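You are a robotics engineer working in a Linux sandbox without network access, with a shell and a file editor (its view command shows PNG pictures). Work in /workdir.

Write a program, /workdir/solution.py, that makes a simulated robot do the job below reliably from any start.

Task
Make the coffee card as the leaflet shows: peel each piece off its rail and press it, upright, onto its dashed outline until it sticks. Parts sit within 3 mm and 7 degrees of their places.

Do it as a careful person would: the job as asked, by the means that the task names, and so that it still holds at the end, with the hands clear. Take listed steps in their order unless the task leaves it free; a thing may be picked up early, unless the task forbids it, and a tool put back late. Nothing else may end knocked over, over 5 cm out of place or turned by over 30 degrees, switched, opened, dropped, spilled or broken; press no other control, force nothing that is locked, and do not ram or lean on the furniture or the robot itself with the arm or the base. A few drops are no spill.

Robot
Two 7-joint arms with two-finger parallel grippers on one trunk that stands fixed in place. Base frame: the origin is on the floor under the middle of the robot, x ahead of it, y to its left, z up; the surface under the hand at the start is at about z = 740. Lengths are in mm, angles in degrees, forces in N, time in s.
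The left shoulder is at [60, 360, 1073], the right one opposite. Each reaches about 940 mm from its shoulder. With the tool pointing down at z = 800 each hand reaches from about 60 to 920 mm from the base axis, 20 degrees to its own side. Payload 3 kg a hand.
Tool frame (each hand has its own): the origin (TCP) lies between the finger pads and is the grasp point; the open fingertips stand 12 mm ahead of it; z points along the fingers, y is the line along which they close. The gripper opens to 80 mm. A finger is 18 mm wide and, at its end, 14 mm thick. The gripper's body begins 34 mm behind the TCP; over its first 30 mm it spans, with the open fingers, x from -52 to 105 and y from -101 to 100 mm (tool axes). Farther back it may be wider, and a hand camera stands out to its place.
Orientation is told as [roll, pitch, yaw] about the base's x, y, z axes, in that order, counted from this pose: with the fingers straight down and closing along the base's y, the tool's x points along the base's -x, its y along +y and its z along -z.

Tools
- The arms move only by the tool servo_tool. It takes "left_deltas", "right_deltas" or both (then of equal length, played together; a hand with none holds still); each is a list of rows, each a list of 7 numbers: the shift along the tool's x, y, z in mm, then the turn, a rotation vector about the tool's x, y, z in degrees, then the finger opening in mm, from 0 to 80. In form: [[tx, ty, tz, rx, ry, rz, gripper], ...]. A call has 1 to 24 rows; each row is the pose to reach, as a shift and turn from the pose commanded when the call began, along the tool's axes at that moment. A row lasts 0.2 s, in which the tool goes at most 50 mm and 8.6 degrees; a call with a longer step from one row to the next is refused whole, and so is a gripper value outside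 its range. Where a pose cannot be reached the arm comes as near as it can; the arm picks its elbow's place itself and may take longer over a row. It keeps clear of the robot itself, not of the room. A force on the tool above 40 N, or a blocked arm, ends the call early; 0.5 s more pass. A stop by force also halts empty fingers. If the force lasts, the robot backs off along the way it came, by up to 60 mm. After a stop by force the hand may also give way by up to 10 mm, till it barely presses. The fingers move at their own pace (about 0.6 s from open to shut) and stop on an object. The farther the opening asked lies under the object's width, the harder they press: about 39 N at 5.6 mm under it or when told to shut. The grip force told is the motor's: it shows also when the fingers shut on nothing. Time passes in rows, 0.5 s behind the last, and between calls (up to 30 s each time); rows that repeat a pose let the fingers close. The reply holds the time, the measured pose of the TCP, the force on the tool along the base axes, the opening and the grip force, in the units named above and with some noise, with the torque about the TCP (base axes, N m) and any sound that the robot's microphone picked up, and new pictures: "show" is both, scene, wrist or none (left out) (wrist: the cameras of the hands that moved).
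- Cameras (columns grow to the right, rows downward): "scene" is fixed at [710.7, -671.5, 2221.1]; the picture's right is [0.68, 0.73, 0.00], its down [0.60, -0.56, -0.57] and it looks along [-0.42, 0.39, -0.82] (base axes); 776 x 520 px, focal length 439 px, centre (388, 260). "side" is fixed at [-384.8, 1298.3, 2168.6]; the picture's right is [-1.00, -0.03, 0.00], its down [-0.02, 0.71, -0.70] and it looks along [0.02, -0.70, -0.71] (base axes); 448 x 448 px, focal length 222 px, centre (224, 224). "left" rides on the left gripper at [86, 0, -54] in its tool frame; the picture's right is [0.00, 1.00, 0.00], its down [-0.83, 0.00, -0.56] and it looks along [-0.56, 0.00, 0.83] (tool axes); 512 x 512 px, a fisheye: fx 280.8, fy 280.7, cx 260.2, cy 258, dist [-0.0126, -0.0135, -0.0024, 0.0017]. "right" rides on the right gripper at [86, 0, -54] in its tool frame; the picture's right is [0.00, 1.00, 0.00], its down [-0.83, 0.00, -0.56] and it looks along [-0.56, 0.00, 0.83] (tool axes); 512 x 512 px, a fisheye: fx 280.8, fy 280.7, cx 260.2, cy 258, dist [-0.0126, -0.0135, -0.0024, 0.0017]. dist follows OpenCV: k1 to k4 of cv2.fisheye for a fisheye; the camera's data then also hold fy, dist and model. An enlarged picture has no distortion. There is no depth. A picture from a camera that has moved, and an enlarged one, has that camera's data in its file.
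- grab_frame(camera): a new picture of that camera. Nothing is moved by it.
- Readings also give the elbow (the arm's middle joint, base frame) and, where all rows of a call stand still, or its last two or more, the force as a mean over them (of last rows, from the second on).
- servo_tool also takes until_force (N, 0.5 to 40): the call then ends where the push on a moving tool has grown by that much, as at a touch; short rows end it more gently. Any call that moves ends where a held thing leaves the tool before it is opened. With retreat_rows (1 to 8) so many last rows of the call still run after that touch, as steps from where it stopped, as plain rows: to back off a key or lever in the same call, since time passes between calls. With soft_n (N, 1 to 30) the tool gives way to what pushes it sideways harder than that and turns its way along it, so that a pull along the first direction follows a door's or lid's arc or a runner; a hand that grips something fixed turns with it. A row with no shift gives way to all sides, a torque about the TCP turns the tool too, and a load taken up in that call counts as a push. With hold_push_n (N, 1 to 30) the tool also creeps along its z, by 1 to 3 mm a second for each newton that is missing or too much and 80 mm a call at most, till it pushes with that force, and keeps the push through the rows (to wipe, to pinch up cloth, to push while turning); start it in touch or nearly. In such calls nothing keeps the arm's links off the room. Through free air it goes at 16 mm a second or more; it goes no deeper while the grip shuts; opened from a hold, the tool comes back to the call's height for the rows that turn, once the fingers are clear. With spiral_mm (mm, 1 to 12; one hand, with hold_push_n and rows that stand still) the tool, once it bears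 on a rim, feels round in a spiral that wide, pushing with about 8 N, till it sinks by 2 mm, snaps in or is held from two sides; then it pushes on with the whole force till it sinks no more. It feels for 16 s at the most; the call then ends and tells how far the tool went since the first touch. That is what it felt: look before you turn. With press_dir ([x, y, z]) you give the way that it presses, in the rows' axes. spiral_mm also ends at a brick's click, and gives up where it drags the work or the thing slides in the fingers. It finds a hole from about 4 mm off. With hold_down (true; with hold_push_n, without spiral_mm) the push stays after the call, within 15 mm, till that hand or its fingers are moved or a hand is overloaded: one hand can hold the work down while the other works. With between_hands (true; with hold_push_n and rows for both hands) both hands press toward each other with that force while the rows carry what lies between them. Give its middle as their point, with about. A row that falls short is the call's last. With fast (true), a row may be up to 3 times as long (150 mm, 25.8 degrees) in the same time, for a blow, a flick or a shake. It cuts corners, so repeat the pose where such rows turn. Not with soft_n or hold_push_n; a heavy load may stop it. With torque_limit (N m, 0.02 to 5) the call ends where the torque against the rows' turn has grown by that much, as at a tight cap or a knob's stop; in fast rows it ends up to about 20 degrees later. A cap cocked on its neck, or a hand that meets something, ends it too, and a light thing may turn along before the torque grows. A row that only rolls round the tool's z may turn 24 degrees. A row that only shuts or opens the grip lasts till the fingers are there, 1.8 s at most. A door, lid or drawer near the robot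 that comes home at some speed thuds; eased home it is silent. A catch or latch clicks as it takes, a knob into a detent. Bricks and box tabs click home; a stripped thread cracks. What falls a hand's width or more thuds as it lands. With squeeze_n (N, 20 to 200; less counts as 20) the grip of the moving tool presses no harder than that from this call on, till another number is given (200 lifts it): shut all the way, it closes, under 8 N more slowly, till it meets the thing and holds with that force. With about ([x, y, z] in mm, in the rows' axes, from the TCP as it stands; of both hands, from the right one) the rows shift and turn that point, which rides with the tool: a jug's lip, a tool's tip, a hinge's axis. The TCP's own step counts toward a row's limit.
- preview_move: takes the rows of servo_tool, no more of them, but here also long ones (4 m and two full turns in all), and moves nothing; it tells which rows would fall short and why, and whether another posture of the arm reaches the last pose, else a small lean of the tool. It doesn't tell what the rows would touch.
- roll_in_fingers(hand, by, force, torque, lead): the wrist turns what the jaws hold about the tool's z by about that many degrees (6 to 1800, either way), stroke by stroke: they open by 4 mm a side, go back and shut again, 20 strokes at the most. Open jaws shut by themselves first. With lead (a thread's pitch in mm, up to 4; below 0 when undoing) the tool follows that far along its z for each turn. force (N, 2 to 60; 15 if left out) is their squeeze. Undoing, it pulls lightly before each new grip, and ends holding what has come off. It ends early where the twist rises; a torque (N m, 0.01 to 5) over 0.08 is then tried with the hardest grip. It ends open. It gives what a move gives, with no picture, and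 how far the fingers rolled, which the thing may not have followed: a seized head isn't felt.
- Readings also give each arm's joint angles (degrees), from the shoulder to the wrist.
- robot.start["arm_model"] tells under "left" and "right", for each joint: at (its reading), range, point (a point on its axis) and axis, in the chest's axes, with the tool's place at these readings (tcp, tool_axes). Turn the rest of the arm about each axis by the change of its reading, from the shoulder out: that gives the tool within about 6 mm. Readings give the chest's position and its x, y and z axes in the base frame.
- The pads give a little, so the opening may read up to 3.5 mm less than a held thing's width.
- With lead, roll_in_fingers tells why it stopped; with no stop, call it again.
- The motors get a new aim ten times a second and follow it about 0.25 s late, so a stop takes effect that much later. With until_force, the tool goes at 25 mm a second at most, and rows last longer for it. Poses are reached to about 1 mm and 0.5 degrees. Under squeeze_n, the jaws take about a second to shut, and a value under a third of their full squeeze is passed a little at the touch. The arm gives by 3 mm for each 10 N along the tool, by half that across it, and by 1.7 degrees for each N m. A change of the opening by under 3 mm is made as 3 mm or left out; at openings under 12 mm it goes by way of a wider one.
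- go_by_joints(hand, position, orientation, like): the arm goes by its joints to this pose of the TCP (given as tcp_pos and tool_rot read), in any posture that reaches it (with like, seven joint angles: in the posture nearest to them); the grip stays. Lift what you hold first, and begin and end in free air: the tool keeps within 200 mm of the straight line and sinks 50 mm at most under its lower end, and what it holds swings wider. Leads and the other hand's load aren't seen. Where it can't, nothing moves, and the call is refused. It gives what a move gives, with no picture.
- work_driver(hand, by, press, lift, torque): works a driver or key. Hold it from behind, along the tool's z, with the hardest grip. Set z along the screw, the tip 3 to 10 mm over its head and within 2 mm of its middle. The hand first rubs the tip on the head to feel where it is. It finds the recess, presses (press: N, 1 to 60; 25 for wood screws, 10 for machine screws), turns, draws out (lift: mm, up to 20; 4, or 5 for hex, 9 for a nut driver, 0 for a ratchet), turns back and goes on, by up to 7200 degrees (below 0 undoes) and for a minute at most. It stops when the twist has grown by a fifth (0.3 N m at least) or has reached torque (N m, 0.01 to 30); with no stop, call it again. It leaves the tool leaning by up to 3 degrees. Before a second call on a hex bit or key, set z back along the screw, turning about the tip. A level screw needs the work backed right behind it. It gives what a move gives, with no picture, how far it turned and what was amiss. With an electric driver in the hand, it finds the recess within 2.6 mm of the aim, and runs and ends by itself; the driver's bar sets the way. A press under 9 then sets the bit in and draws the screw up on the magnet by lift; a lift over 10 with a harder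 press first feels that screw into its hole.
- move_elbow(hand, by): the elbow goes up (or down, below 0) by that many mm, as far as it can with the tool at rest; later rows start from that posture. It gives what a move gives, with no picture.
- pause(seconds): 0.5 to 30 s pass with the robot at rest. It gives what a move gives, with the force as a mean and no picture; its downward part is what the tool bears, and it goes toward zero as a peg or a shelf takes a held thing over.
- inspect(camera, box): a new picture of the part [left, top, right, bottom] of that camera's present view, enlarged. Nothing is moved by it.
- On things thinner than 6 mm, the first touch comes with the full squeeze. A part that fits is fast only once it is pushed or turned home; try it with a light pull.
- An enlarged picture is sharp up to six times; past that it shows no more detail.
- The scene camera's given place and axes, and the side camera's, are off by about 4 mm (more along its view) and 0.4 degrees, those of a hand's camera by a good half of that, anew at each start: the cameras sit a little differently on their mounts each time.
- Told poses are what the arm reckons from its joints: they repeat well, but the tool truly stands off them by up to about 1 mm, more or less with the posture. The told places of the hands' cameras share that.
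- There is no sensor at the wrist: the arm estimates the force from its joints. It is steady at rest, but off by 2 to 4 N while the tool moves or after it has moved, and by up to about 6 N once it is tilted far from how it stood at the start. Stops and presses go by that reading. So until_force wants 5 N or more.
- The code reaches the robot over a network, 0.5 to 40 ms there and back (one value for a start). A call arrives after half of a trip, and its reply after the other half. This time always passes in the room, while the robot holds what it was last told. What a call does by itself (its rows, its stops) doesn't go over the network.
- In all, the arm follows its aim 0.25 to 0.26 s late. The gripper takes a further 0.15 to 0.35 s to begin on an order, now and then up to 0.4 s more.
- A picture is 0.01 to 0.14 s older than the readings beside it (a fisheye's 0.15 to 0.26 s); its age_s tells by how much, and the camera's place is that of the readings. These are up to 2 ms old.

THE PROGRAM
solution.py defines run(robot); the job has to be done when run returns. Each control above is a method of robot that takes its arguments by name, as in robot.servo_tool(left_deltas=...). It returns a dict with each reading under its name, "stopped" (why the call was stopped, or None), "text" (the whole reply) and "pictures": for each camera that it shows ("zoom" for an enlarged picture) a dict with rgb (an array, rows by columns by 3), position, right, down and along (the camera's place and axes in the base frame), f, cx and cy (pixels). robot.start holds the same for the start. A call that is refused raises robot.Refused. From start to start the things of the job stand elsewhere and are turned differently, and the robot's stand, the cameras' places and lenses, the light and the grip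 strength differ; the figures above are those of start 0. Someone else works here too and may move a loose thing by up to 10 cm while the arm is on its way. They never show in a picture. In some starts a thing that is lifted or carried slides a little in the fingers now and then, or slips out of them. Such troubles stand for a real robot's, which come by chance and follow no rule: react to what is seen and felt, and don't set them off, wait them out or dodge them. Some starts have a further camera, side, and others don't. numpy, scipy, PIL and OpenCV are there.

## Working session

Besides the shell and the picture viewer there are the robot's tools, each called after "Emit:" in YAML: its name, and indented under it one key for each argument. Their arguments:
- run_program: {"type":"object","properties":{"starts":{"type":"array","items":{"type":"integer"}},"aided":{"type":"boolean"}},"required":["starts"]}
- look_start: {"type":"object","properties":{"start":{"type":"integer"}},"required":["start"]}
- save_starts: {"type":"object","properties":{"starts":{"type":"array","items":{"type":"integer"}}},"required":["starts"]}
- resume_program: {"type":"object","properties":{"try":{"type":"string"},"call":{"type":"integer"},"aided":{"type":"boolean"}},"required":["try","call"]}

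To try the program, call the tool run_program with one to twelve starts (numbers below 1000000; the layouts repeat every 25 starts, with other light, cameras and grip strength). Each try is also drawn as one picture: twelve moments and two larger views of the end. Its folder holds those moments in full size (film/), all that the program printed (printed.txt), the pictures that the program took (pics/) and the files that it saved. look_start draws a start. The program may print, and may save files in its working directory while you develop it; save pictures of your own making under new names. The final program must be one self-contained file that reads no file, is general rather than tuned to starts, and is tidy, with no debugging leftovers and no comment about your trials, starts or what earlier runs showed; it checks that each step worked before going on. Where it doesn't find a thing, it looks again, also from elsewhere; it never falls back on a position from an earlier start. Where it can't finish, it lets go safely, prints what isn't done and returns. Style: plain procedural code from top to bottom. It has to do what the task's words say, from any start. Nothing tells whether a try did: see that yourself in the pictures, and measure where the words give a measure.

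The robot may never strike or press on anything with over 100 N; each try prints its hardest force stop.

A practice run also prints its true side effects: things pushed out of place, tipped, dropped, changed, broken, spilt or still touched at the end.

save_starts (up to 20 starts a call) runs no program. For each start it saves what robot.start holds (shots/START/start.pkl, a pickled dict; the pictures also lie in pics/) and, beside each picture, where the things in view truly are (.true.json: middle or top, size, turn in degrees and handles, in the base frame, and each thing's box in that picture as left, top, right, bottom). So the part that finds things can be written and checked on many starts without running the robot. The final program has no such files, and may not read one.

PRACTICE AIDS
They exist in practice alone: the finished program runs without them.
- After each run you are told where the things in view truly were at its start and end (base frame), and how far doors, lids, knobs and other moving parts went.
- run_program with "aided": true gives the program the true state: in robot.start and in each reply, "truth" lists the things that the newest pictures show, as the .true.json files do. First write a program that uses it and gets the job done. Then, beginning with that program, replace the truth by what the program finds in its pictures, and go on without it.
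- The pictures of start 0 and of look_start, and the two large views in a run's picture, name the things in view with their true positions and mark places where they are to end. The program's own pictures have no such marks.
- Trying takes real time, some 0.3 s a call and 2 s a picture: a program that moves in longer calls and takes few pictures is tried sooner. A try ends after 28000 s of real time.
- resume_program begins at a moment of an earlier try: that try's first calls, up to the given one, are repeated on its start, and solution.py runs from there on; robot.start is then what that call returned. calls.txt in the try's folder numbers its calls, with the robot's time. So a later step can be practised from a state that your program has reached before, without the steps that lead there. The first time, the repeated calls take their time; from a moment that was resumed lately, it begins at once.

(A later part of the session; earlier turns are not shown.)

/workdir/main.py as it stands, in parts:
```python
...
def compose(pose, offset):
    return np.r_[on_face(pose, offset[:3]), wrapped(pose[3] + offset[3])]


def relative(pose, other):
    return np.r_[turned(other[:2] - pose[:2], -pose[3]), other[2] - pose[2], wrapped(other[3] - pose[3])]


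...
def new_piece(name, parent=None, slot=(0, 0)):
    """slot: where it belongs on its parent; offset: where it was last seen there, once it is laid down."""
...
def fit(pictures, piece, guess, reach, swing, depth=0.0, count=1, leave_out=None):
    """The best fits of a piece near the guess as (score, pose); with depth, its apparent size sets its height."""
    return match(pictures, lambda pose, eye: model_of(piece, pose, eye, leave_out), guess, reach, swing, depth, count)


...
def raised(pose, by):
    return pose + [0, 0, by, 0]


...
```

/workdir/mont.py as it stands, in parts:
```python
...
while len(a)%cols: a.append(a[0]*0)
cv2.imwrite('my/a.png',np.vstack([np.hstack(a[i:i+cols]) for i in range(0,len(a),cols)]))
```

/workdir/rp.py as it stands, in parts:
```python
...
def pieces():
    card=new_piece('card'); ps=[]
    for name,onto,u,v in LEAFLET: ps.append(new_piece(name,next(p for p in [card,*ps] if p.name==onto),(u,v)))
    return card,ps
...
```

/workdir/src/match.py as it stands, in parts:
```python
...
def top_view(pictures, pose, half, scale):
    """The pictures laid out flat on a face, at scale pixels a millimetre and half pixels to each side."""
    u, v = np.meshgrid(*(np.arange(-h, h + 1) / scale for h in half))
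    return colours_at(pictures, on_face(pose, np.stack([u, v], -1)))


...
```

Emit:
run_program:
  starts: [39,40,41,42,43,44,45,46,47,48,49,57]

```text
start 39: the program ran to its end; ended at 1167 s after 914 calls; force stops 0; side effects: none; picture: runs/107_start39/film.png
truly, at the start (base frame, mm): tan ribbed panel middle [730.0, 285.0, 760.0], turned -90.0 degrees; white lower panel middle [635.0, 285.0, 760.0], turned -90.0 degrees; red cup cutout middle [645.0, -165.0, 761.0], turned -90.0 degrees; steam cutout middle [730.0, -165.0, 761.0], turned -90.0 degrees; small heart cutout middle [810.0, -165.0, 761.0], turned -90.0 degrees; teal cup cutout middle [645.0, -220.0, 761.0], turned -90.0 degrees; steam cutout middle [730.0, -220.0, 761.0], turned -90.0 degrees; small heart cutout middle [810.0, -220.0, 761.0], turned -90.0 degrees; yellow cup cutout middle [645.0, -110.0, 761.0], turned -90.0 degrees; steam cutout middle [730.0, -110.0, 761.0], turned -90.0 degrees; small heart cutout middle [810.0, -110.0, 761.0], turned -90.0 degrees; oval coffee label middle [820.0, 330.0, 761.0], turned -90.0 degrees; pink greeting banner middle [820.0, 240.0, 761.0], turned -90.0 degrees; large brown card middle [730.0, 60.0, 751.0], turned -90.0 degrees; green project board middle [730.0, 60.0, 749.0], turned -90.0 degrees
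truly, at the end (base frame, mm): tan ribbed panel middle [758.0, 60.0, 753.0], turned -90.0 degrees; white lower panel middle [697.0, 60.0, 753.0], turned -90.0 degrees; red cup cutout middle [703.0, 126.0, 755.0], turned -91.0 degrees; steam cutout middle [749.0, 34.0, 755.0], turned -90.0 degrees; small heart cutout middle [703.0, 34.0, 758.0], turned -90.0 degrees; teal cup cutout middle [704.0, 31.0, 755.0], turned -91.0 degrees; steam cutout middle [750.0, -4.0, 755.0], turned -90.0 degrees; small heart cutout middle [703.0, -4.0, 758.0], turned -91.0 degrees; yellow cup cutout middle [704.0, -5.0, 755.0], turned -91.0 degrees; steam cutout middle [749.0, 126.0, 755.0], turned -90.0 degrees; small heart cutout middle [702.0, 129.0, 758.0], turned -90.0 degrees; oval coffee label middle [703.0, 79.0, 755.0], turned -90.0 degrees; pink greeting banner middle [770.0, 80.0, 755.0], turned -90.0 degrees

start 40: the program ran to its end; ended at 1176 s after 895 calls; force stops 0; side effects: none; picture: runs/107_start40/film.png
truly, at the start (base frame, mm): tan ribbed panel middle [730.0, 285.0, 760.0], turned -90.0 degrees; white lower panel middle [635.0, 285.0, 760.0], turned -90.0 degrees; red cup cutout middle [645.0, -165.0, 761.0], turned -90.0 degrees; steam cutout middle [730.0, -165.0, 761.0], turned -90.0 degrees; small heart cutout middle [810.0, -165.0, 761.0], turned -90.0 degrees; teal cup cutout middle [645.0, -220.0, 761.0], turned -90.0 degrees; steam cutout middle [730.0, -220.0, 761.0], turned -90.0 degrees; small heart cutout middle [810.0, -220.0, 761.0], turned -90.0 degrees; yellow cup cutout middle [645.0, -110.0, 761.0], turned -90.0 degrees; steam cutout middle [730.0, -110.0, 761.0], turned -90.0 degrees; small heart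 cutout middle [810.0, -110.0, 761.0], turned -90.0 degrees; oval coffee label middle [820.0, 330.0, 761.0], turned -90.0 degrees; pink greeting banner middle [820.0, 240.0, 761.0], turned -90.0 degrees; large brown card middle [730.0, 60.0, 751.0], turned -90.0 degrees; green project board middle [730.0, 60.0, 749.0], turned -90.0 degrees; coffee card leaflet middle [1016.0, 49.0, 873.0], turned -92.0 degrees
truly, at the end (base frame, mm): tan ribbed panel middle [759.0, 60.0, 753.0], turned -90.0 degrees; white lower panel middle [698.0, 59.0, 753.0], turned -90.0 degrees; red cup cutout middle [704.0, 124.0, 755.0], turned -91.0 degrees; steam cutout middle [750.0, 33.0, 755.0], turned -89.0 degrees; small heart cutout middle [703.0, 31.0, 758.0], turned -89.0 degrees; teal cup cutout middle [704.0, 30.0, 755.0], turned -90.0 degrees; steam cutout middle [750.0, -3.0, 755.0], turned -89.0 degrees; small heart cutout middle [703.0, -4.0, 758.0], turned -89.0 degrees; yellow cup cutout middle [703.0, -5.0, 755.0], turned -90.0 degrees; steam cutout middle [749.0, 125.0, 755.0], turned -89.0 degrees; small heart cutout middle [704.0, 126.0, 758.0], turned -91.0 degrees; oval coffee label middle [704.0, 77.0, 755.0], turned -90.0 degrees; pink greeting banner middle [770.0, 79.0, 755.0], turned -89.0 degrees

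start 41: the program ran to its end; ended at 1057 s after 836 calls; force stops 0; side effects: none; picture: runs/107_start41/film.png
truly, at the start (base frame, mm): tan ribbed panel middle [680.0, 335.0, 760.0], turned -90.0 degrees; white lower panel middle [585.0, 335.0, 760.0], turned -90.0 degrees; red cup cutout middle [595.0, -115.0, 761.0], turned -90.0 degrees; steam cutout middle [680.0, -116.0, 761.0], turned -90.0 degrees; teal cup cutout middle [595.0, -170.0, 761.0], turned -90.0 degrees; steam cutout middle [680.0, -171.0, 761.0], turned -90.0 degrees; yellow cup cutout middle [595.0, -60.0, 761.0], turned -90.0 degrees; steam cutout middle [680.0, -61.0, 761.0], turned -90.0 degrees; oval coffee label middle [770.0, 380.0, 761.0], turned -90.0 degrees; pink greeting banner middle [770.0, 290.0, 761.0], turned -90.0 degrees; large brown card middle [680.0, 110.0, 751.0], turned -90.0 degrees; green project board middle [680.0, 110.0, 749.0], turned -90.0 degrees
truly, at the end (base frame, mm): tan ribbed panel middle [711.0, 111.0, 753.0], turned -90.0 degrees; white lower panel middle [650.0, 111.0, 753.0], turned -90.0 degrees; red cup cutout middle [656.0, 176.0, 755.0], turned -91.0 degrees; steam cutout middle [702.0, 84.0, 755.0], turned -90.0 degrees; small heart cutout middle [655.0, 85.0, 758.0], turned -89.0 degrees; teal cup cutout middle [655.0, 83.0, 755.0], turned -90.0 degrees; steam cutout middle [702.0, 47.0, 755.0], turned -90.0 degrees; small heart cutout middle [655.0, 48.0, 758.0], turned -90.0 degrees; yellow cup cutout middle [655.0, 46.0, 755.0], turned -90.0 degrees; steam cutout middle [703.0, 177.0, 755.0], turned -91.0 degrees; small heart cutout middle [656.0, 177.0, 758.0], turned -91.0 degrees; oval coffee label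 middle [656.0, 130.0, 755.0], turned -90.0 degrees; pink greeting banner middle [723.0, 130.0, 755.0], turned -90.0 degrees; stamped yellow t-shirt middle [532.0, -830.0, 742.0], its own corners (two of the hem, then the upper outer ends) [[300.0, -663.0, 742.0], [300.0, -996.0, 742.0], [646.0, -1082.0, 743.0], [646.0, -577.0, 743.0]], the middle of its top edge [734.0, -830.0, 742.0], 100% lying open

start 42: the program ran to its end; ended at 1036 s after 826 calls; force stops 0; side effects: none; picture: runs/107_start42/film.png
truly, at the start (base frame, mm): tan ribbed panel middle [680.0, 335.0, 760.0], turned -90.0 degrees; white lower panel middle [585.0, 335.0, 760.0], turned -90.0 degrees; red cup cutout middle [595.0, -115.0, 761.0], turned -90.0 degrees; steam cutout middle [680.0, -116.0, 761.0], turned -90.0 degrees; small heart cutout middle [760.0, -115.0, 761.0], turned -90.0 degrees; teal cup cutout middle [595.0, -170.0, 761.0], turned -90.0 degrees; steam cutout middle [680.0, -171.0, 761.0], turned -90.0 degrees; small heart cutout middle [760.0, -170.0, 761.0], turned -90.0 degrees; yellow cup cutout middle [595.0, -60.0, 761.0], turned -90.0 degrees; steam cutout middle [680.0, -61.0, 761.0], turned -90.0 degrees; small heart cutout middle [760.0, -60.0, 761.0], turned -90.0 degrees; oval coffee label middle [770.0, 380.0, 761.0], turned -90.0 degrees; pink greeting banner middle [770.0, 290.0, 761.0], turned -90.0 degrees; large brown card middle [680.0, 110.0, 751.0], turned -90.0 degrees; green project board middle [680.0, 110.0, 749.0], turned -90.0 degrees
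truly, at the end (base frame, mm): tan ribbed panel middle [710.0, 111.0, 753.0], turned -90.0 degrees; white lower panel middle [650.0, 111.0, 753.0], turned -89.0 degrees; red cup cutout middle [655.0, 176.0, 755.0], turned -90.0 degrees; steam cutout middle [702.0, 85.0, 755.0], turned -90.0 degrees; small heart cutout middle [656.0, 85.0, 758.0], turned -89.0 degrees; teal cup cutout middle [656.0, 83.0, 755.0], turned -89.0 degrees; steam cutout middle [702.0, 47.0, 755.0], turned -90.0 degrees; small heart cutout middle [656.0, 48.0, 758.0], turned -89.0 degrees; yellow cup cutout middle [656.0, 47.0, 755.0], turned -90.0 degrees; steam cutout middle [701.0, 178.0, 755.0], turned -90.0 degrees; small heart cutout middle [655.0, 177.0, 758.0], turned -89.0 degrees; oval coffee label middle [656.0, 129.0, 755.0], turned -89.0 degrees; pink greeting banner middle [723.0, 131.0, 755.0], turned -90.0 degrees; stamped yellow t-shirt middle [532.0, -830.0, 742.0], its own corners (two of the hem, then the upper outer ends) [[300.0, -663.0, 742.0], [300.0, -996.0, 742.0], [646.0, -1082.0, 743.0], [646.0, -577.0, 743.0]], the middle of its top edge [734.0, -830.0, 742.0], 100% lying open

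start 43: the program ran to its end; ended at 1101 s after 874 calls; force stops 0; side effects: none; picture: runs/107_start43/film.png
truly, at the start (base frame, mm): tan ribbed panel middle [680.0, 335.0, 760.0], turned -90.0 degrees; white lower panel middle [585.0, 335.0, 760.0], turned -90.0 degrees; red cup cutout middle [595.0, -115.0, 761.0], turned -90.0 degrees; steam cutout middle [680.0, -116.0, 761.0], turned -90.0 degrees; small heart cutout middle [760.0, -115.0, 761.0], turned -90.0 degrees; teal cup cutout middle [595.0, -170.0, 761.0], turned -90.0 degrees; steam cutout middle [680.0, -171.0, 761.0], turned -90.0 degrees; small heart cutout middle [760.0, -170.0, 761.0], turned -90.0 degrees; yellow cup cutout middle [595.0, -60.0, 761.0], turned -90.0 degrees; steam cutout middle [680.0, -61.0, 761.0], turned -90.0 degrees; small heart cutout middle [760.0, -60.0, 761.0], turned -90.0 degrees; oval coffee label middle [770.0, 380.0, 761.0], turned -90.0 degrees; pink greeting banner middle [770.0, 290.0, 761.0], turned -90.0 degrees; large brown card middle [680.0, 110.0, 751.0], turned -90.0 degrees; green project board middle [680.0, 110.0, 749.0], turned -90.0 degrees; coffee card leaflet middle [942.0, 98.0, 873.0], turned -90.0 degrees
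truly, at the end (base frame, mm): tan ribbed panel middle [710.0, 110.0, 753.0], turned -90.0 degrees; white lower panel middle [649.0, 111.0, 753.0], turned -90.0 degrees; red cup cutout middle [655.0, 175.0, 755.0], turned -91.0 degrees; steam cutout middle [702.0, 84.0, 755.0], turned -90.0 degrees; small heart cutout middle [655.0, 86.0, 758.0], turned -90.0 degrees; teal cup cutout middle [655.0, 83.0, 755.0], turned -91.0 degrees; steam cutout middle [702.0, 46.0, 755.0], turned -90.0 degrees; small heart cutout middle [653.0, 47.0, 758.0], turned -90.0 degrees; yellow cup cutout middle [655.0, 46.0, 755.0], turned -90.0 degrees; steam cutout middle [701.0, 177.0, 755.0], turned -90.0 degrees; small heart cutout middle [655.0, 177.0, 758.0], turned -91.0 degrees; oval coffee label middle [655.0, 129.0, 755.0], turned -90.0 degrees; pink greeting banner middle [722.0, 130.0, 755.0], turned -91.0 degrees; stamped yellow t-shirt middle [531.0, -830.0, 742.0], its own corners (two of the hem, then the upper outer ends) [[300.0, -663.0, 742.0], [300.0, -996.0, 742.0], [646.0, -1082.0, 743.0], [646.0, -578.0, 743.0]], the middle of its top edge [734.0, -830.0, 742.0], 100% lying open

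start 44: the program ran to its end; ended at 1099 s after 890 calls; force stops 0; side effects: none; picture: runs/107_start44/film.png
truly, at the start (base frame, mm): tan ribbed panel middle [680.0, 235.0, 760.0], turned -90.0 degrees; white lower panel middle [585.0, 235.0, 760.0], turned -90.0 degrees; red cup cutout middle [595.0, -215.0, 761.0], turned -90.0 degrees; steam cutout middle [680.0, -216.0, 761.0], turned -90.0 degrees; small heart cutout middle [760.0, -215.0, 761.0], turned -90.0 degrees; teal cup cutout middle [595.0, -270.0, 761.0], turned -90.0 degrees; steam cutout middle [680.0, -271.0, 761.0], turned -90.0 degrees; small heart cutout middle [760.0, -270.0, 761.0], turned -90.0 degrees; yellow cup cutout middle [595.0, -160.0, 761.0], turned -90.0 degrees; steam cutout middle [680.0, -161.0, 761.0], turned -90.0 degrees; small heart cutout middle [760.0, -160.0, 761.0], turned -90.0 degrees; oval coffee label middle [770.0, 280.0, 761.0], turned -90.0 degrees; pink greeting banner middle [770.0, 190.0, 761.0], turned -90.0 degrees; large brown card middle [680.0, 10.0, 751.0], turned -90.0 degrees; green project board middle [680.0, 10.0, 749.0], turned -90.0 degrees
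truly, at the end (base frame, mm): tan ribbed panel middle [707.0, 11.0, 753.0], turned -90.0 degrees; white lower panel middle [646.0, 11.0, 753.0], turned -90.0 degrees; red cup cutout middle [651.0, 76.0, 755.0], turned -90.0 degrees; steam cutout middle [698.0, -16.0, 755.0], turned -90.0 degrees; small heart cutout middle [651.0, -16.0, 758.0], turned -89.0 degrees; teal cup cutout middle [652.0, -17.0, 755.0], turned -90.0 degrees; steam cutout middle [698.0, -53.0, 755.0], turned -90.0 degrees; small heart cutout middle [651.0, -53.0, 758.0], turned -90.0 degrees; yellow cup cutout middle [651.0, -54.0, 755.0], turned -90.0 degrees; steam cutout middle [699.0, 77.0, 755.0], turned -90.0 degrees; small heart cutout middle [651.0, 78.0, 758.0], turned -89.0 degrees; oval coffee label middle [652.0, 30.0, 755.0], turned -90.0 degrees; pink greeting banner middle [719.0, 31.0, 755.0], turned -90.0 degrees

start 45: the program ran to its end; ended at 1088 s after 846 calls; force stops 0; side effects: none; picture: runs/107_start45/film.png
truly, at the start (base frame, mm): tan ribbed panel middle [680.0, 285.0, 760.0], turned -90.0 degrees; white lower panel middle [585.0, 285.0, 760.0], turned -90.0 degrees; red cup cutout middle [595.0, -165.0, 761.0], turned -90.0 degrees; steam cutout middle [680.0, -166.0, 761.0], turned -90.0 degrees; small heart cutout middle [760.0, -165.0, 761.0], turned -90.0 degrees; teal cup cutout middle [595.0, -220.0, 761.0], turned -90.0 degrees; steam cutout middle [680.0, -221.0, 761.0], turned -90.0 degrees; small heart cutout middle [760.0, -220.0, 761.0], turned -90.0 degrees; yellow cup cutout middle [595.0, -110.0, 761.0], turned -90.0 degrees; steam cutout middle [680.0, -111.0, 761.0], turned -90.0 degrees; small heart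 cutout middle [760.0, -110.0, 761.0], turned -90.0 degrees; oval coffee label middle [770.0, 330.0, 761.0], turned -90.0 degrees; pink greeting banner middle [770.0, 240.0, 761.0], turned -90.0 degrees; large brown card middle [680.0, 60.0, 751.0], turned -90.0 degrees; green project board middle [680.0, 60.0, 749.0], turned -90.0 degrees
truly, at the end (base frame, mm): tan ribbed panel middle [708.0, 62.0, 753.0], turned -90.0 degrees; white lower panel middle [647.0, 61.0, 753.0], turned -90.0 degrees; red cup cutout middle [653.0, 126.0, 755.0], turned -90.0 degrees; steam cutout middle [699.0, 35.0, 755.0], turned -89.0 degrees; small heart cutout middle [651.0, 34.0, 758.0], turned -89.0 degrees; teal cup cutout middle [652.0, 33.0, 755.0], turned -90.0 degrees; steam cutout middle [700.0, -1.0, 755.0], turned -89.0 degrees; small heart cutout middle [651.0, -2.0, 758.0], turned -89.0 degrees; yellow cup cutout middle [652.0, -5.0, 755.0], turned -90.0 degrees; steam cutout middle [699.0, 128.0, 755.0], turned -90.0 degrees; small heart cutout middle [652.0, 128.0, 758.0], turned -90.0 degrees; oval coffee label middle [652.0, 80.0, 755.0], turned -90.0 degrees; pink greeting banner middle [720.0, 83.0, 755.0], turned -89.0 degrees

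start 46: the program ran to its end; ended at 1128 s after 897 calls; force stops 0; side effects: none; picture: runs/107_start46/film.png
truly, at the start (base frame, mm): tan ribbed panel middle [680.0, 285.0, 760.0], turned -90.0 degrees; white lower panel middle [585.0, 285.0, 760.0], turned -90.0 degrees; red cup cutout middle [595.0, -165.0, 761.0], turned -90.0 degrees; steam cutout middle [680.0, -166.0, 761.0], turned -90.0 degrees; small heart cutout middle [760.0, -165.0, 761.0], turned -90.0 degrees; teal cup cutout middle [595.0, -220.0, 761.0], turned -90.0 degrees; steam cutout middle [680.0, -221.0, 761.0], turned -90.0 degrees; small heart cutout middle [760.0, -220.0, 761.0], turned -90.0 degrees; yellow cup cutout middle [595.0, -110.0, 761.0], turned -90.0 degrees; steam cutout middle [680.0, -111.0, 761.0], turned -90.0 degrees; small heart cutout middle [760.0, -110.0, 761.0], turned -90.0 degrees; oval coffee label middle [770.0, 330.0, 761.0], turned -90.0 degrees; pink greeting banner middle [770.0, 240.0, 761.0], turned -90.0 degrees; green project board middle [680.0, 60.0, 749.0], turned -90.0 degrees; large brown card middle [680.0, 60.0, 751.0], turned -90.0 degrees; coffee card leaflet middle [960.0, -70.0, 873.0], turned -86.0 degrees
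truly, at the end (base frame, mm): tan ribbed panel middle [710.0, 60.0, 753.0], turned -90.0 degrees; white lower panel middle [648.0, 60.0, 753.0], turned -90.0 degrees; red cup cutout middle [654.0, 126.0, 755.0], turned -90.0 degrees; steam cutout middle [701.0, 34.0, 755.0], turned -90.0 degrees; small heart cutout middle [653.0, 33.0, 758.0], turned -89.0 degrees; teal cup cutout middle [654.0, 32.0, 755.0], turned -90.0 degrees; steam cutout middle [701.0, -3.0, 755.0], turned -90.0 degrees; small heart cutout middle [653.0, -4.0, 758.0], turned -90.0 degrees; yellow cup cutout middle [653.0, -5.0, 755.0], turned -90.0 degrees; steam cutout middle [701.0, 127.0, 755.0], turned -89.0 degrees; small heart cutout middle [653.0, 127.0, 758.0], turned -91.0 degrees; oval coffee label middle [654.0, 79.0, 755.0], turned -90.0 degrees; pink greeting banner middle [721.0, 79.0, 755.0], turned -90.0 degrees

start 47: the program ran to its end; ended at 1083 s after 843 calls; force stops 0; side effects: none; picture: runs/107_start47/film.png
truly, at the start (base frame, mm): tan ribbed panel middle [680.0, 235.0, 760.0], turned -90.0 degrees; white lower panel middle [585.0, 235.0, 760.0], turned -90.0 degrees; red cup cutout middle [595.0, -215.0, 761.0], turned -90.0 degrees; steam cutout middle [680.0, -216.0, 761.0], turned -90.0 degrees; small heart cutout middle [760.0, -215.0, 761.0], turned -90.0 degrees; teal cup cutout middle [595.0, -270.0, 761.0], turned -90.0 degrees; steam cutout middle [680.0, -271.0, 761.0], turned -90.0 degrees; small heart cutout middle [760.0, -270.0, 761.0], turned -90.0 degrees; yellow cup cutout middle [595.0, -160.0, 761.0], turned -90.0 degrees; steam cutout middle [680.0, -161.0, 761.0], turned -90.0 degrees; small heart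 cutout middle [760.0, -160.0, 761.0], turned -90.0 degrees; oval coffee label middle [770.0, 280.0, 761.0], turned -90.0 degrees; pink greeting banner middle [770.0, 190.0, 761.0], turned -90.0 degrees; large brown card middle [680.0, 10.0, 751.0], turned -90.0 degrees; green project board middle [680.0, 10.0, 749.0], turned -90.0 degrees
truly, at the end (base frame, mm): tan ribbed panel middle [710.0, 10.0, 753.0], turned -91.0 degrees; white lower panel middle [649.0, 10.0, 753.0], turned -91.0 degrees; red cup cutout middle [656.0, 75.0, 755.0], turned -91.0 degrees; steam cutout middle [700.0, -18.0, 755.0], turned -90.0 degrees; small heart cutout middle [654.0, -17.0, 758.0], turned -90.0 degrees; teal cup cutout middle [654.0, -18.0, 755.0], turned -91.0 degrees; steam cutout middle [700.0, -54.0, 755.0], turned -90.0 degrees; small heart cutout middle [653.0, -54.0, 758.0], turned -91.0 degrees; yellow cup cutout middle [654.0, -55.0, 755.0], turned -90.0 degrees; steam cutout middle [702.0, 76.0, 755.0], turned -90.0 degrees; small heart cutout middle [656.0, 77.0, 758.0], turned -91.0 degrees; oval coffee label middle [654.0, 29.0, 755.0], turned -91.0 degrees; pink greeting banner middle [722.0, 29.0, 755.0], turned -90.0 degrees

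start 48: the program ran to its end; ended at 1133 s after 867 calls; force stops 0; side effects: none; picture: runs/107_start48/film.png
truly, at the start (base frame, mm): tan ribbed panel middle [730.0, 235.0, 760.0], turned -90.0 degrees; white lower panel middle [635.0, 235.0, 760.0], turned -90.0 degrees; red cup cutout middle [645.0, -215.0, 761.0], turned -90.0 degrees; steam cutout middle [730.0, -216.0, 761.0], turned -90.0 degrees; teal cup cutout middle [645.0, -270.0, 761.0], turned -90.0 degrees; steam cutout middle [730.0, -271.0, 761.0], turned -90.0 degrees; yellow cup cutout middle [645.0, -160.0, 761.0], turned -90.0 degrees; steam cutout middle [730.0, -161.0, 761.0], turned -90.0 degrees; oval coffee label middle [820.0, 280.0, 761.0], turned -90.0 degrees; pink greeting banner middle [820.0, 190.0, 761.0], turned -90.0 degrees; large brown card middle [730.0, 10.0, 751.0], turned -90.0 degrees; green project board middle [730.0, 10.0, 749.0], turned -90.0 degrees
truly, at the end (base frame, mm): tan ribbed panel middle [760.0, 11.0, 753.0], turned -89.0 degrees; white lower panel middle [700.0, 11.0, 753.0], turned -90.0 degrees; red cup cutout middle [704.0, 76.0, 755.0], turned -90.0 degrees; steam cutout middle [751.0, -15.0, 755.0], turned -89.0 degrees; small heart cutout middle [705.0, -16.0, 758.0], turned -89.0 degrees; teal cup cutout middle [706.0, -17.0, 755.0], turned -90.0 degrees; steam cutout middle [752.0, -52.0, 755.0], turned -89.0 degrees; small heart cutout middle [705.0, -53.0, 758.0], turned -90.0 degrees; yellow cup cutout middle [706.0, -54.0, 755.0], turned -90.0 degrees; steam cutout middle [750.0, 77.0, 755.0], turned -90.0 degrees; small heart cutout middle [703.0, 77.0, 758.0], turned -88.0 degrees; oval coffee label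 middle [705.0, 30.0, 755.0], turned -90.0 degrees; pink greeting banner middle [771.0, 31.0, 755.0], turned -90.0 degrees

start 49: the program ran to its end; ended at 1135 s after 874 calls; force stops 0; side effects: none; picture: runs/107_start49/film.png
truly, at the start (base frame, mm): tan ribbed panel middle [680.0, 385.0, 760.0], turned -90.0 degrees; white lower panel middle [585.0, 385.0, 760.0], turned -90.0 degrees; red cup cutout middle [595.0, -65.0, 761.0], turned -90.0 degrees; steam cutout middle [680.0, -66.0, 761.0], turned -90.0 degrees; teal cup cutout middle [595.0, -120.0, 761.0], turned -90.0 degrees; steam cutout middle [680.0, -121.0, 761.0], turned -90.0 degrees; small heart cutout middle [760.0, -120.0, 761.0], turned -90.0 degrees; yellow cup cutout middle [595.0, -10.0, 761.0], turned -90.0 degrees; steam cutout middle [680.0, -11.0, 761.0], turned -90.0 degrees; oval coffee label middle [770.0, 430.0, 761.0], turned -90.0 degrees; pink greeting banner middle [770.0, 340.0, 761.0], turned -90.0 degrees; large brown card middle [680.0, 160.0, 751.0], turned -90.0 degrees; green project board middle [680.0, 160.0, 749.0], turned -90.0 degrees
truly, at the end (base frame, mm): tan ribbed panel middle [708.0, 161.0, 753.0], turned -90.0 degrees; white lower panel middle [647.0, 161.0, 753.0], turned -90.0 degrees; red cup cutout middle [653.0, 226.0, 755.0], turned -90.0 degrees; steam cutout middle [699.0, 134.0, 755.0], turned -90.0 degrees; small heart cutout middle [651.0, 135.0, 758.0], turned -89.0 degrees; teal cup cutout middle [652.0, 133.0, 755.0], turned -90.0 degrees; steam cutout middle [698.0, 97.0, 755.0], turned -90.0 degrees; small heart cutout middle [652.0, 98.0, 758.0], turned -90.0 degrees; yellow cup cutout middle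 [652.0, 96.0, 755.0], turned -91.0 degrees; steam cutout middle [700.0, 227.0, 755.0], turned -90.0 degrees; small heart cutout middle [653.0, 228.0, 758.0], turned -91.0 degrees; oval coffee label middle [653.0, 180.0, 755.0], turned -90.0 degrees; pink greeting banner middle [720.0, 181.0, 755.0], turned -90.0 degrees; stamped yellow t-shirt middle [532.0, -780.0, 742.0], its own corners (two of the hem, then the upper outer ends) [[300.0, -613.0, 742.0], [300.0, -946.0, 742.0], [646.0, -1032.0, 743.0], [646.0, -527.0, 743.0]], the middle of its top edge [734.0, -780.0, 742.0], 100% lying open

start 57: the program ran to its end; ended at 1084 s after 862 calls; force stops 0; side effects: none; picture: runs/107_start57/film.png
truly, at the start (base frame, mm): tan ribbed panel middle [730.0, 385.0, 760.0], turned -90.0 degrees; white lower panel middle [635.0, 385.0, 760.0], turned -90.0 degrees; red cup cutout middle [645.0, -65.0, 761.0], turned -90.0 degrees; steam cutout middle [730.0, -65.0, 761.0], turned -90.0 degrees; small heart cutout middle [810.0, -65.0, 761.0], turned -90.0 degrees; teal cup cutout middle [645.0, -120.0, 761.0], turned -90.0 degrees; steam cutout middle [730.0, -120.0, 761.0], turned -90.0 degrees; small heart cutout middle [810.0, -120.0, 761.0], turned -90.0 degrees; yellow cup cutout middle [645.0, -10.0, 761.0], turned -90.0 degrees; steam cutout middle [730.0, -10.0, 761.0], turned -90.0 degrees; small heart cutout middle [810.0, -10.0, 761.0], turned -90.0 degrees; oval coffee label middle [820.0, 430.0, 761.0], turned -90.0 degrees; pink greeting banner middle [820.0, 340.0, 761.0], turned -90.0 degrees; large brown card middle [730.0, 160.0, 751.0], turned -90.0 degrees; green project board middle [730.0, 160.0, 749.0],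 turned -90.0 degrees
truly, at the end (base frame, mm): tan ribbed panel middle [759.0, 162.0, 753.0], turned -90.0 degrees; white lower panel middle [698.0, 162.0, 753.0], turned -90.0 degrees; red cup cutout middle [703.0, 228.0, 755.0], turned -89.0 degrees; steam cutout middle [750.0, 136.0, 755.0], turned -90.0 degrees; small heart cutout middle [704.0, 137.0, 758.0], turned -91.0 degrees; teal cup cutout middle [705.0, 135.0, 755.0], turned -90.0 degrees; steam cutout middle [749.0, 99.0, 755.0], turned -89.0 degrees; small heart cutout middle [703.0, 230.0, 758.0], turned -90.0 degrees; yellow cup cutout middle [704.0, 98.0, 755.0], turned -90.0 degrees; steam cutout middle [750.0, 228.0, 755.0], turned -90.0 degrees; small heart cutout middle [704.0, 100.0, 758.0], turned -90.0 degrees; oval coffee label middle [704.0, 181.0, 755.0], turned -89.0 degrees; pink greeting banner middle [771.0, 182.0, 755.0], turned -90.0 degrees; stamped yellow t-shirt middle [582.0, -780.0, 742.0], its own corners (two of the hem, then the upper outer ends) [[350.0, -613.0, 742.0], [350.0, -946.0, 742.0], [696.0, -1032.0, 743.0], [696.0, -527.0, 743.0]], the middle of its top edge [784.0, -780.0, 742.0], 100% lying open
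```

```bash
cd /workdir && for d in runs/107_start*; do echo "$d: $(cat $d/printed.txt | head -5) | $(ls $d | tr '\n' ' ') | $(grep -c -i thud $d/calls.txt)"; done; cat > ends107.py <<'E'
import numpy as np
# order: tan, white, red, steam, heart, teal, steam, heart, yellow, steam, heart, oval, banner
D={
39:[(758,60,-90),(697,60,-90),(703,126,-91),(749,34,-90),(703,34,-90),(704,31,-91),(750,-4,-90),(703,-4,-91),(704,-5,-91),(749,126,-90),(702,129,-90),(703,79,-90),(770,80,-90)],
40:[(759,60,-90),(698,59,-90),(704,124,-91),(750,33,-89),(703,31,-89),(704,30,-90),(750,-3,-89),(703,-4,-89),(703,-5,-90),(749,125,-89),(704,126,-91),(704,77,-90),(770,79,-89)],
41:[(711,111,-90),(650,111,-90),(656,176,-91),(702,84,-90),(655,85,-89),(655,83,-90),(702,47,-90),(655,48,-90),(655,46,-90),(703,177,-91),(656,177,-91),(656,130,-90),(723,130,-90)],
42:[(710,111,-90),(650,111,-89),(655,176,-90),(702,85,-90),(656,85,-89),(656,83,-89),(702,47,-90),(656,48,-89),(656,47,-90),(701,178,-90),(655,177,-89),(656,129,-89),(723,131,-90)],
43:[(710,110,-90),(649,111,-90),(655,175,-91),(702,84,-90),(655,86,-90),(655,83,-91),(702,46,-90),(653,47,-90),(655,46,-90),(701,177,-90),(655,177,-91),(655,129,-90),(722,130,-91)],
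44:[(707,11,-90),(646,11,-90),(651,76,-90),(698,-16,-90),(651,-16,-89),(652,-17,-90),(698,-53,-90),(651,-53,-90),(651,-54,-90),(699,77,-90),(651,78,-89),(652,30,-90),(719,31,-90)],
45:[(708,62,-90),(647,61,-90),(653,126,-90),(699,35,-89),(651,34,-89),(652,33,-90),(700,-1,-89),(651,-2,-89),(652,-5,-90),(699,128,-90),(652,128,-90),(652,80,-90),(720,83,-89)],
46:[(710,60,-90),(648,60,-90),(654,126,-90),(701,34,-90),(653,33,-89),(654,32,-90),(701,-3,-90),(653,-4,-90),(653,-5,-90),(701,127,-89),(653,127,-91),(654,79,-90),(721,79,-90)],
47:[(710,10,-91),(649,10,-91),(656,75,-91),(700,-18,-90),(654,-17,-90),(654,-18,-91),(700,-54,-90),(653,-54,-91),(654,-55,-90),(702,76,-90),(656,77,-91),(654,29,-91),(722,29,-90)],
48:[(760,11,-89),(700,11,-90),(704,76,-90),(751,-15,-89),(705,-16,-89),(706,-17,-90),(752,-52,-89),(705,-53,-90),(706,-54,-90),(750,77,-90),(703,77,-88),(705,30,-90),(771,31,-90)],
49:[(708,161,-90),(647,161,-90),(653,226,-90),(699,134,-90),(651,135,-89),(652,133,-90),(698,97,-90),(652,98,-90),(652,96,-91),(700,227,-90),(653,228,-91),(653,180,-90),(720,181,-90)],
57:[(759,162,-90),(698,162,-90),(703,228,-89),(750,136,-90),(704,137,-91),(705,135,-90),(749,99,-89),(703,230,-90),(704,98,-90),(750,228,-90),(704,100,-90),(704,181,-89),(771,182,-90)]}
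names='tan white red steam heart teal steam heart yellow steam heart oval banner'.split()
cups={'yellow':(-25,-64.7),'teal':(-25,-27.8),'red':(-25,65.1)}
S={'white':[(-30.5,0)],'tan':[(30.5,0)],**{k:[v] for k,v in cups.items()},'oval':[(-25,18.4)],'banner':[(42,19.7)],'steam':[(21.9,66.6),(21.9,-26.6),(21.9,-63.6)],'heart':[np.add(v,(-.5,1.8)) for v in cups.values()]}
def report(D):
  for s,r in D.items():
    r=np.array(r,float); c=r[:2,:2].mean(0)
    e=[min(np.linalg.norm(p[:2]-c-q) for q in S[n]) for n,p in zip(names,r)]
    print(s,'card',c,'worst %.1f mm (%s)'%(max(e),names[int(np.argmax(e))]),'turn',np.abs(r[:,2]+90).max())
if __name__=='__main__': report(D)
E
python3 ends107.py
```

```text
runs/107_start39:  | calls.txt film film.png pics printed.txt solution.py  | 0
runs/107_start40:  | calls.txt film film.png pics printed.txt solution.py  | 0
runs/107_start41:  | calls.txt film film.png pics printed.txt solution.py  | 0
runs/107_start42:  | calls.txt film film.png pics printed.txt solution.py  | 0
runs/107_start43:  | calls.txt film film.png pics printed.txt solution.py  | 0
runs/107_start44:  | calls.txt film film.png pics printed.txt solution.py  | 0
runs/107_start45:  | calls.txt film film.png pics printed.txt solution.py  | 0
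runs/107_start46:  | calls.txt film film.png pics printed.txt solution.py  | 0
runs/107_start47:  | calls.txt film film.png pics printed.txt solution.py  | 0
runs/107_start48:  | calls.txt film film.png pics printed.txt solution.py  | 0
runs/107_start49:  | calls.txt film film.png pics printed.txt solution.py  | 0
runs/107_start57:  | calls.txt film film.png pics printed.txt solution.py  | 0
39 card [727.5  60. ] worst 2.1 mm (heart) turn 1.0
40 card [728.5  59.5] worst 2.5 mm (heart) turn 1.0
41 card [680.5 111. ] worst 1.3 mm (heart) turn 1.0
42 card [680. 111.] worst 1.5 mm (heart) turn 1.0
43 card [679.5 110.5] worst 1.8 mm (heart) turn 1.0
44 card [676.5  11. ] worst 1.1 mm (heart) turn 1.0
45 card [677.5  61.5] worst 1.9 mm (banner) turn 1.0
46 card [679.  60.] worst 1.2 mm (heart) turn 1.0
47 card [679.5  10. ] worst 2.0 mm (heart) turn 1.0
48 card [730.  11.] worst 2.0 mm (steam) turn 2.0
49 card [677.5 161. ] worst 1.5 mm (steam) turn 1.0
57 card [728.5 162. ] worst 1.7 mm (teal) turn 1.0
```

View /workdir/runs/107_start44/film.png

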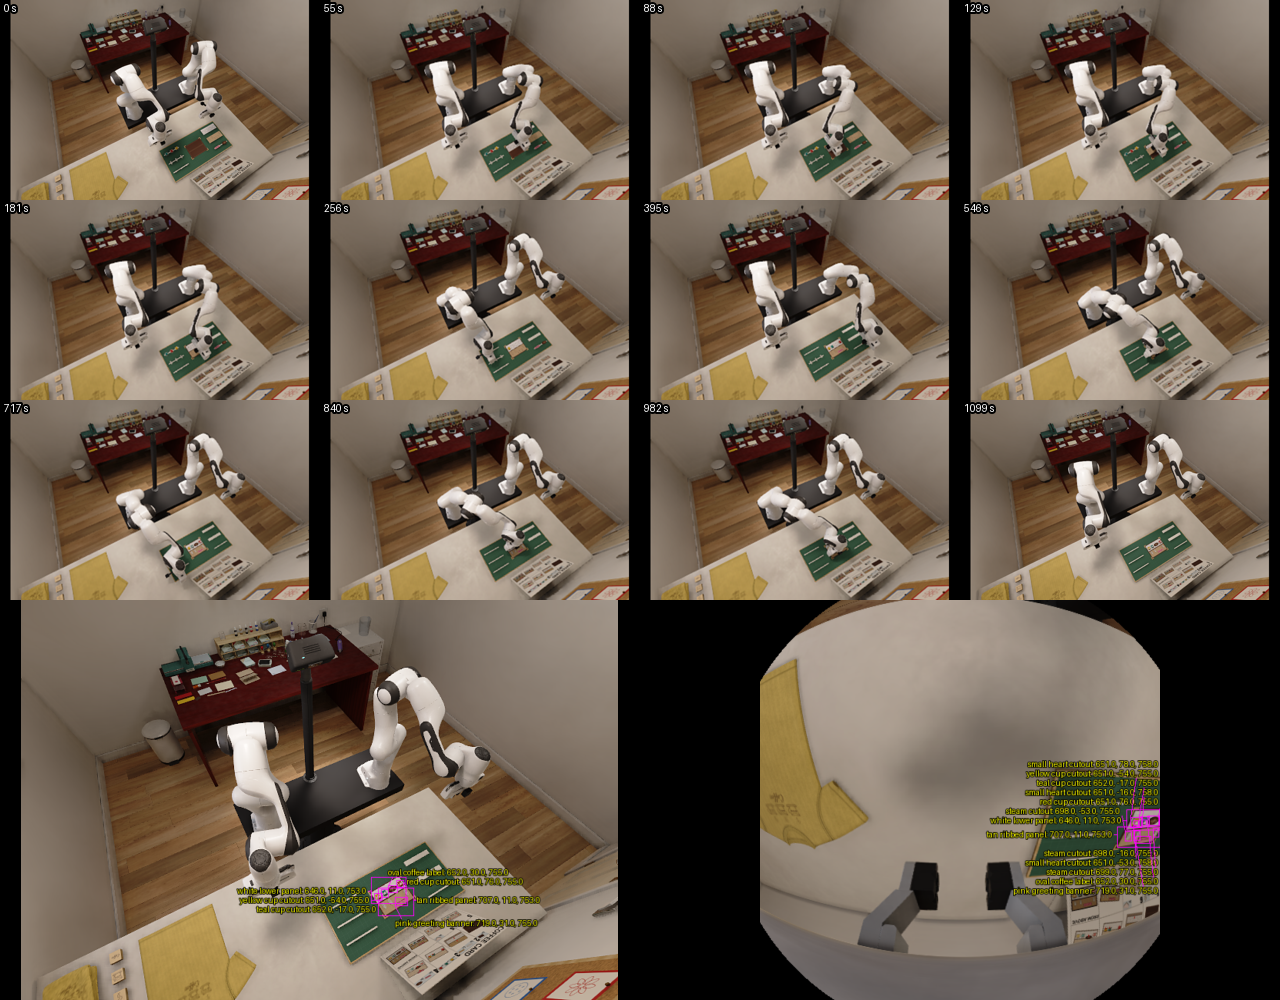

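```bash
cd /workdir && cat rp.py | head -30; ls runs/107_start44/pics | tail -32 | tr '\n' ' '; head -c 600 runs/107_start44/pics/$(ls runs/107_start44/pics | grep json | tail -1); echo; head -30 runs/107_start44/calls.txt | cut -c1-200
```

```text
import glob,pickle,json,cv2,numpy as np
from main import *
from dev import sheet
np.set_printoptions(suppress=True,precision=2,linewidth=170)
def rdir(run): return sorted(glob.glob(f'runs/{run}*'), key=len)[0]
_c={}
def pic(run,n):
    d=rdir(run); p=pickle.load(open(f'{d}/p{n:03d}.pkl','rb'))
    if d not in _c: _c[d]=[(f,json.load(open(f))) for f in sorted(glob.glob(d+'/pics/*.json')) if 'true' not in f and '/000_' not in f]
    c=[f for f,j in _c[d] if abs(j['cx']-p['cx'])+abs(j['cy']-p['cy'])+abs(j['f']-p['f'])<.01 and np.abs(np.array(j['along'])-p['along']).max()<1e-5 and abs(j['age_s']-p['age_s'])<1e-6 and np.linalg.norm(np.array(j['position'])-p['position'])<12]
    p['rgb']=cv2.imread(c[0][:-5]+'.png')[:,:,::-1].copy(); return p
def pieces():
    card=new_piece('card'); ps=[]
    for name,onto,u,v in LEAFLET: ps.append(new_piece(name,next(p for p in [card,*ps] if p.name==onto),(u,v)))
    return card,ps
def overlay(p,piece,pose,half,s,leave_out=None):
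    pose=np.array(pose,float); v,sh=top_view([p],pose,(int(half[0]*s),int(half[1]*s)),s); v=v.clip(0,255).astype('uint8')
    m=model_of(piece,pose,p['position'],leave_out)
    P=on_face(pose,m[:,:2])+m[:,:3]*[0,0,1]; q=turned(seen_at(p['position'],P,pose[2])-pose[:2],-pose[3])*s+[int(half[0]*s),int(half[1]*s)]
    for a,k in list(zip(q,m[:,6]))[::2]: cv2.circle(v,(int(round(a[0])),int(round(a[1]))),0,(0,255,255) if k==0 else (255,0,255),-1)
    return np.ascontiguousarray(v[::-1])
639_zoom.json 639_zoom.png 643_zoom.json 643_zoom.png 661_zoom.json 661_zoom.png 665_zoom.json 665_zoom.png 688_zoom.json 688_zoom.png 709_zoom.json 709_zoom.png 730_zoom.json 730_zoom.png 751_zoom.json 751_zoom.png 777_zoom.json 777_zoom.png 800_zoom.json 800_zoom.png 822_zoom.json 822_zoom.png 844_zoom.json 844_zoom.png 864_zoom.json 864_zoom.png 884_zoom.json 884_zoom.png 907_zoom.json 907_zoom.png 926_zoom.json 926_zoom.png {"position": [563.7, -50.7, 853.2], "right": [0.0097, 0.9999, -0.0007], "down": [0.828, -0.0076, 0.5606], "along": [0.5605, -0.0061, -0.8281], "f": 1140.7, "cx": 281.2, "cy": 104.8, "age_s": 0.19}
1 0.1 s grab_frame
2 0.2 s grab_frame
3 2.0 s servo_tool
4 4.8 s servo_tool
5 4.8 s grab_frame
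6 4.9 s inspect
7 4.9 s inspect
8 4.9 s inspect
9 4.9 s inspect
10 5.0 s inspect
11 5.0 s inspect
12 23.8 s servo_tool
13 23.8 s inspect
14 26.4 s servo_tool
15 27.3 s servo_tool
16 30.4 s servo_tool
17 31.3 s servo_tool
18 32.2 s servo_tool
19 33.6 s servo_tool
20 34.9 s servo_tool
21 36.0 s servo_tool
22 39.4 s servo_tool
23 39.4 s inspect
24 42.5 s servo_tool
25 44.0 s servo_tool
26 44.0 s inspect
27 46.0 s servo_tool
28 47.3 s servo_tool
29 49.0 s servo_tool
30 49.1 s inspect
```

```bash
cd /workdir && cat > endview.py <<'E'
from rp import *
import sys, importlib
run=sys.argv[1]; D=importlib.import_module('ends'+run).D
def load(f):
    j=json.load(open(f)); p={k:(np.array(v) if isinstance(v,list) else v) for k,v in j.items()}
    p['rgb']=cv2.imread(f[:-5]+'.png')[:,:,::-1].copy(); return p
ims=[]
for s,r in D.items():
    fs=sorted(glob.glob(f'runs/{run}_start{s}/pics/*_zoom.json'),key=lambda f:int(f.split('/')[-1].split('_')[0]))
    wide=len([f for f in glob.glob(f'runs/{run}_start{s}/pics/*.json') if 'zoom' not in f and '/000_' not in f])
    c=np.array(r,float)[:2,:2].mean(0)
    card,ps=pieces()
    for p in ps: p.stuck=True; p.offset=p.slot.copy()
    out=[]
    for k,f in enumerate(fs[-13:-11]):
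        p=load(f)
        bare=new_piece('card')
        sc,cp=fit([p],card,np.r_[c,752,-90],8,3,count=3,leave_out=ps[k])[0]
        sb,cb=fit([p],bare,cp,4,2,count=1)[0]
        s2,pp=fit([p],ps[k],compose(cp,ps[k].slot),6,4)[0]
        out.append('%s %s (%.2f %.2f)'%(ps[k].name[:3],(relative(cb,pp)-ps[k].slot)[[0,1,3]].round(1),sb,s2))
        if k==0:
            v,_=top_view([p],raised(cp,1),(200,150),2); v=np.ascontiguousarray(v[::-1].clip(0,255).astype('uint8')); cv2.putText(v,str(s),(4,18),0,.6,(255,255,0),2); ims.append(v)
    print(s,'zooms',len(fs),'wide',wide,*out)
while len(ims)%3: ims.append(ims[0]*0)
cv2.imwrite('my/a.png',np.vstack([np.hstack(ims[i:i+3]) for i in range(0,len(ims),3)])[:,:,::-1])
E
python3 endview.py 107
```

```text
39 zooms 90 wide 3 whi [-2.6 -0.9  0.3] (0.53 0.53) tan [ 1.4 -0.3  0.2] (0.63 0.71)
40 zooms 86 wide 3 whi [-0.  -0.2 -0.1] (0.46 0.46) tan [-4.  -5.5  0.8] (0.44 0.53)
41 zooms 84 wide 3 whi [ 3.1 -2.3  0.3] (0.48 0.38) tan [-5.2  2.1 -0.4] (0.39 0.41)
42 zooms 84 wide 4 whi [-0.5  0.8  0.4] (0.72 0.70) tan [-0.   0.2  0. ] (0.78 0.77)
43 zooms 91 wide 5 whi [-1.4 -0.3  0.4] (0.49 0.61) tan [-2.1  0.3  0.1] (0.50 0.69)
44 zooms 95 wide 4 whi [ 7.3 -1.3 -0.9] (0.68 0.37) tan [ 2.6  4.4 -0. ] (0.67 0.44)
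45 zooms 84 wide 3 whi [ 0.1  0.8 -0.9] (0.66 0.56) tan [ 0.6 -1.4  0.6] (0.60 0.63)
46 zooms 100 wide 6 whi [-1.2  0.7 -0.6] (0.73 0.44) tan [-2.1  0.4 -0.1] (0.72 0.52)
47 zooms 84 wide 4 whi [-1.  -0.6 -0.1] (0.47 0.61) tan [-2.  -1.1  0. ] (0.51 0.68)
48 zooms 85 wide 4 whi [ 3.   0.4 -0.2] (0.41 0.46) tan [ 4.  -7.9  0.1] (0.47 0.62)
49 zooms 91 wide 4 whi [-0.1  1.3 -0.4] (0.71 0.59) tan [ 0.6 -1.1  0.5] (0.61 0.71)
57 zooms 86 wide 4 whi [-3.2  4.9  0.5] (0.47 0.63) tan [-3.  -5.2 -0.5] (0.43 0.68)
```

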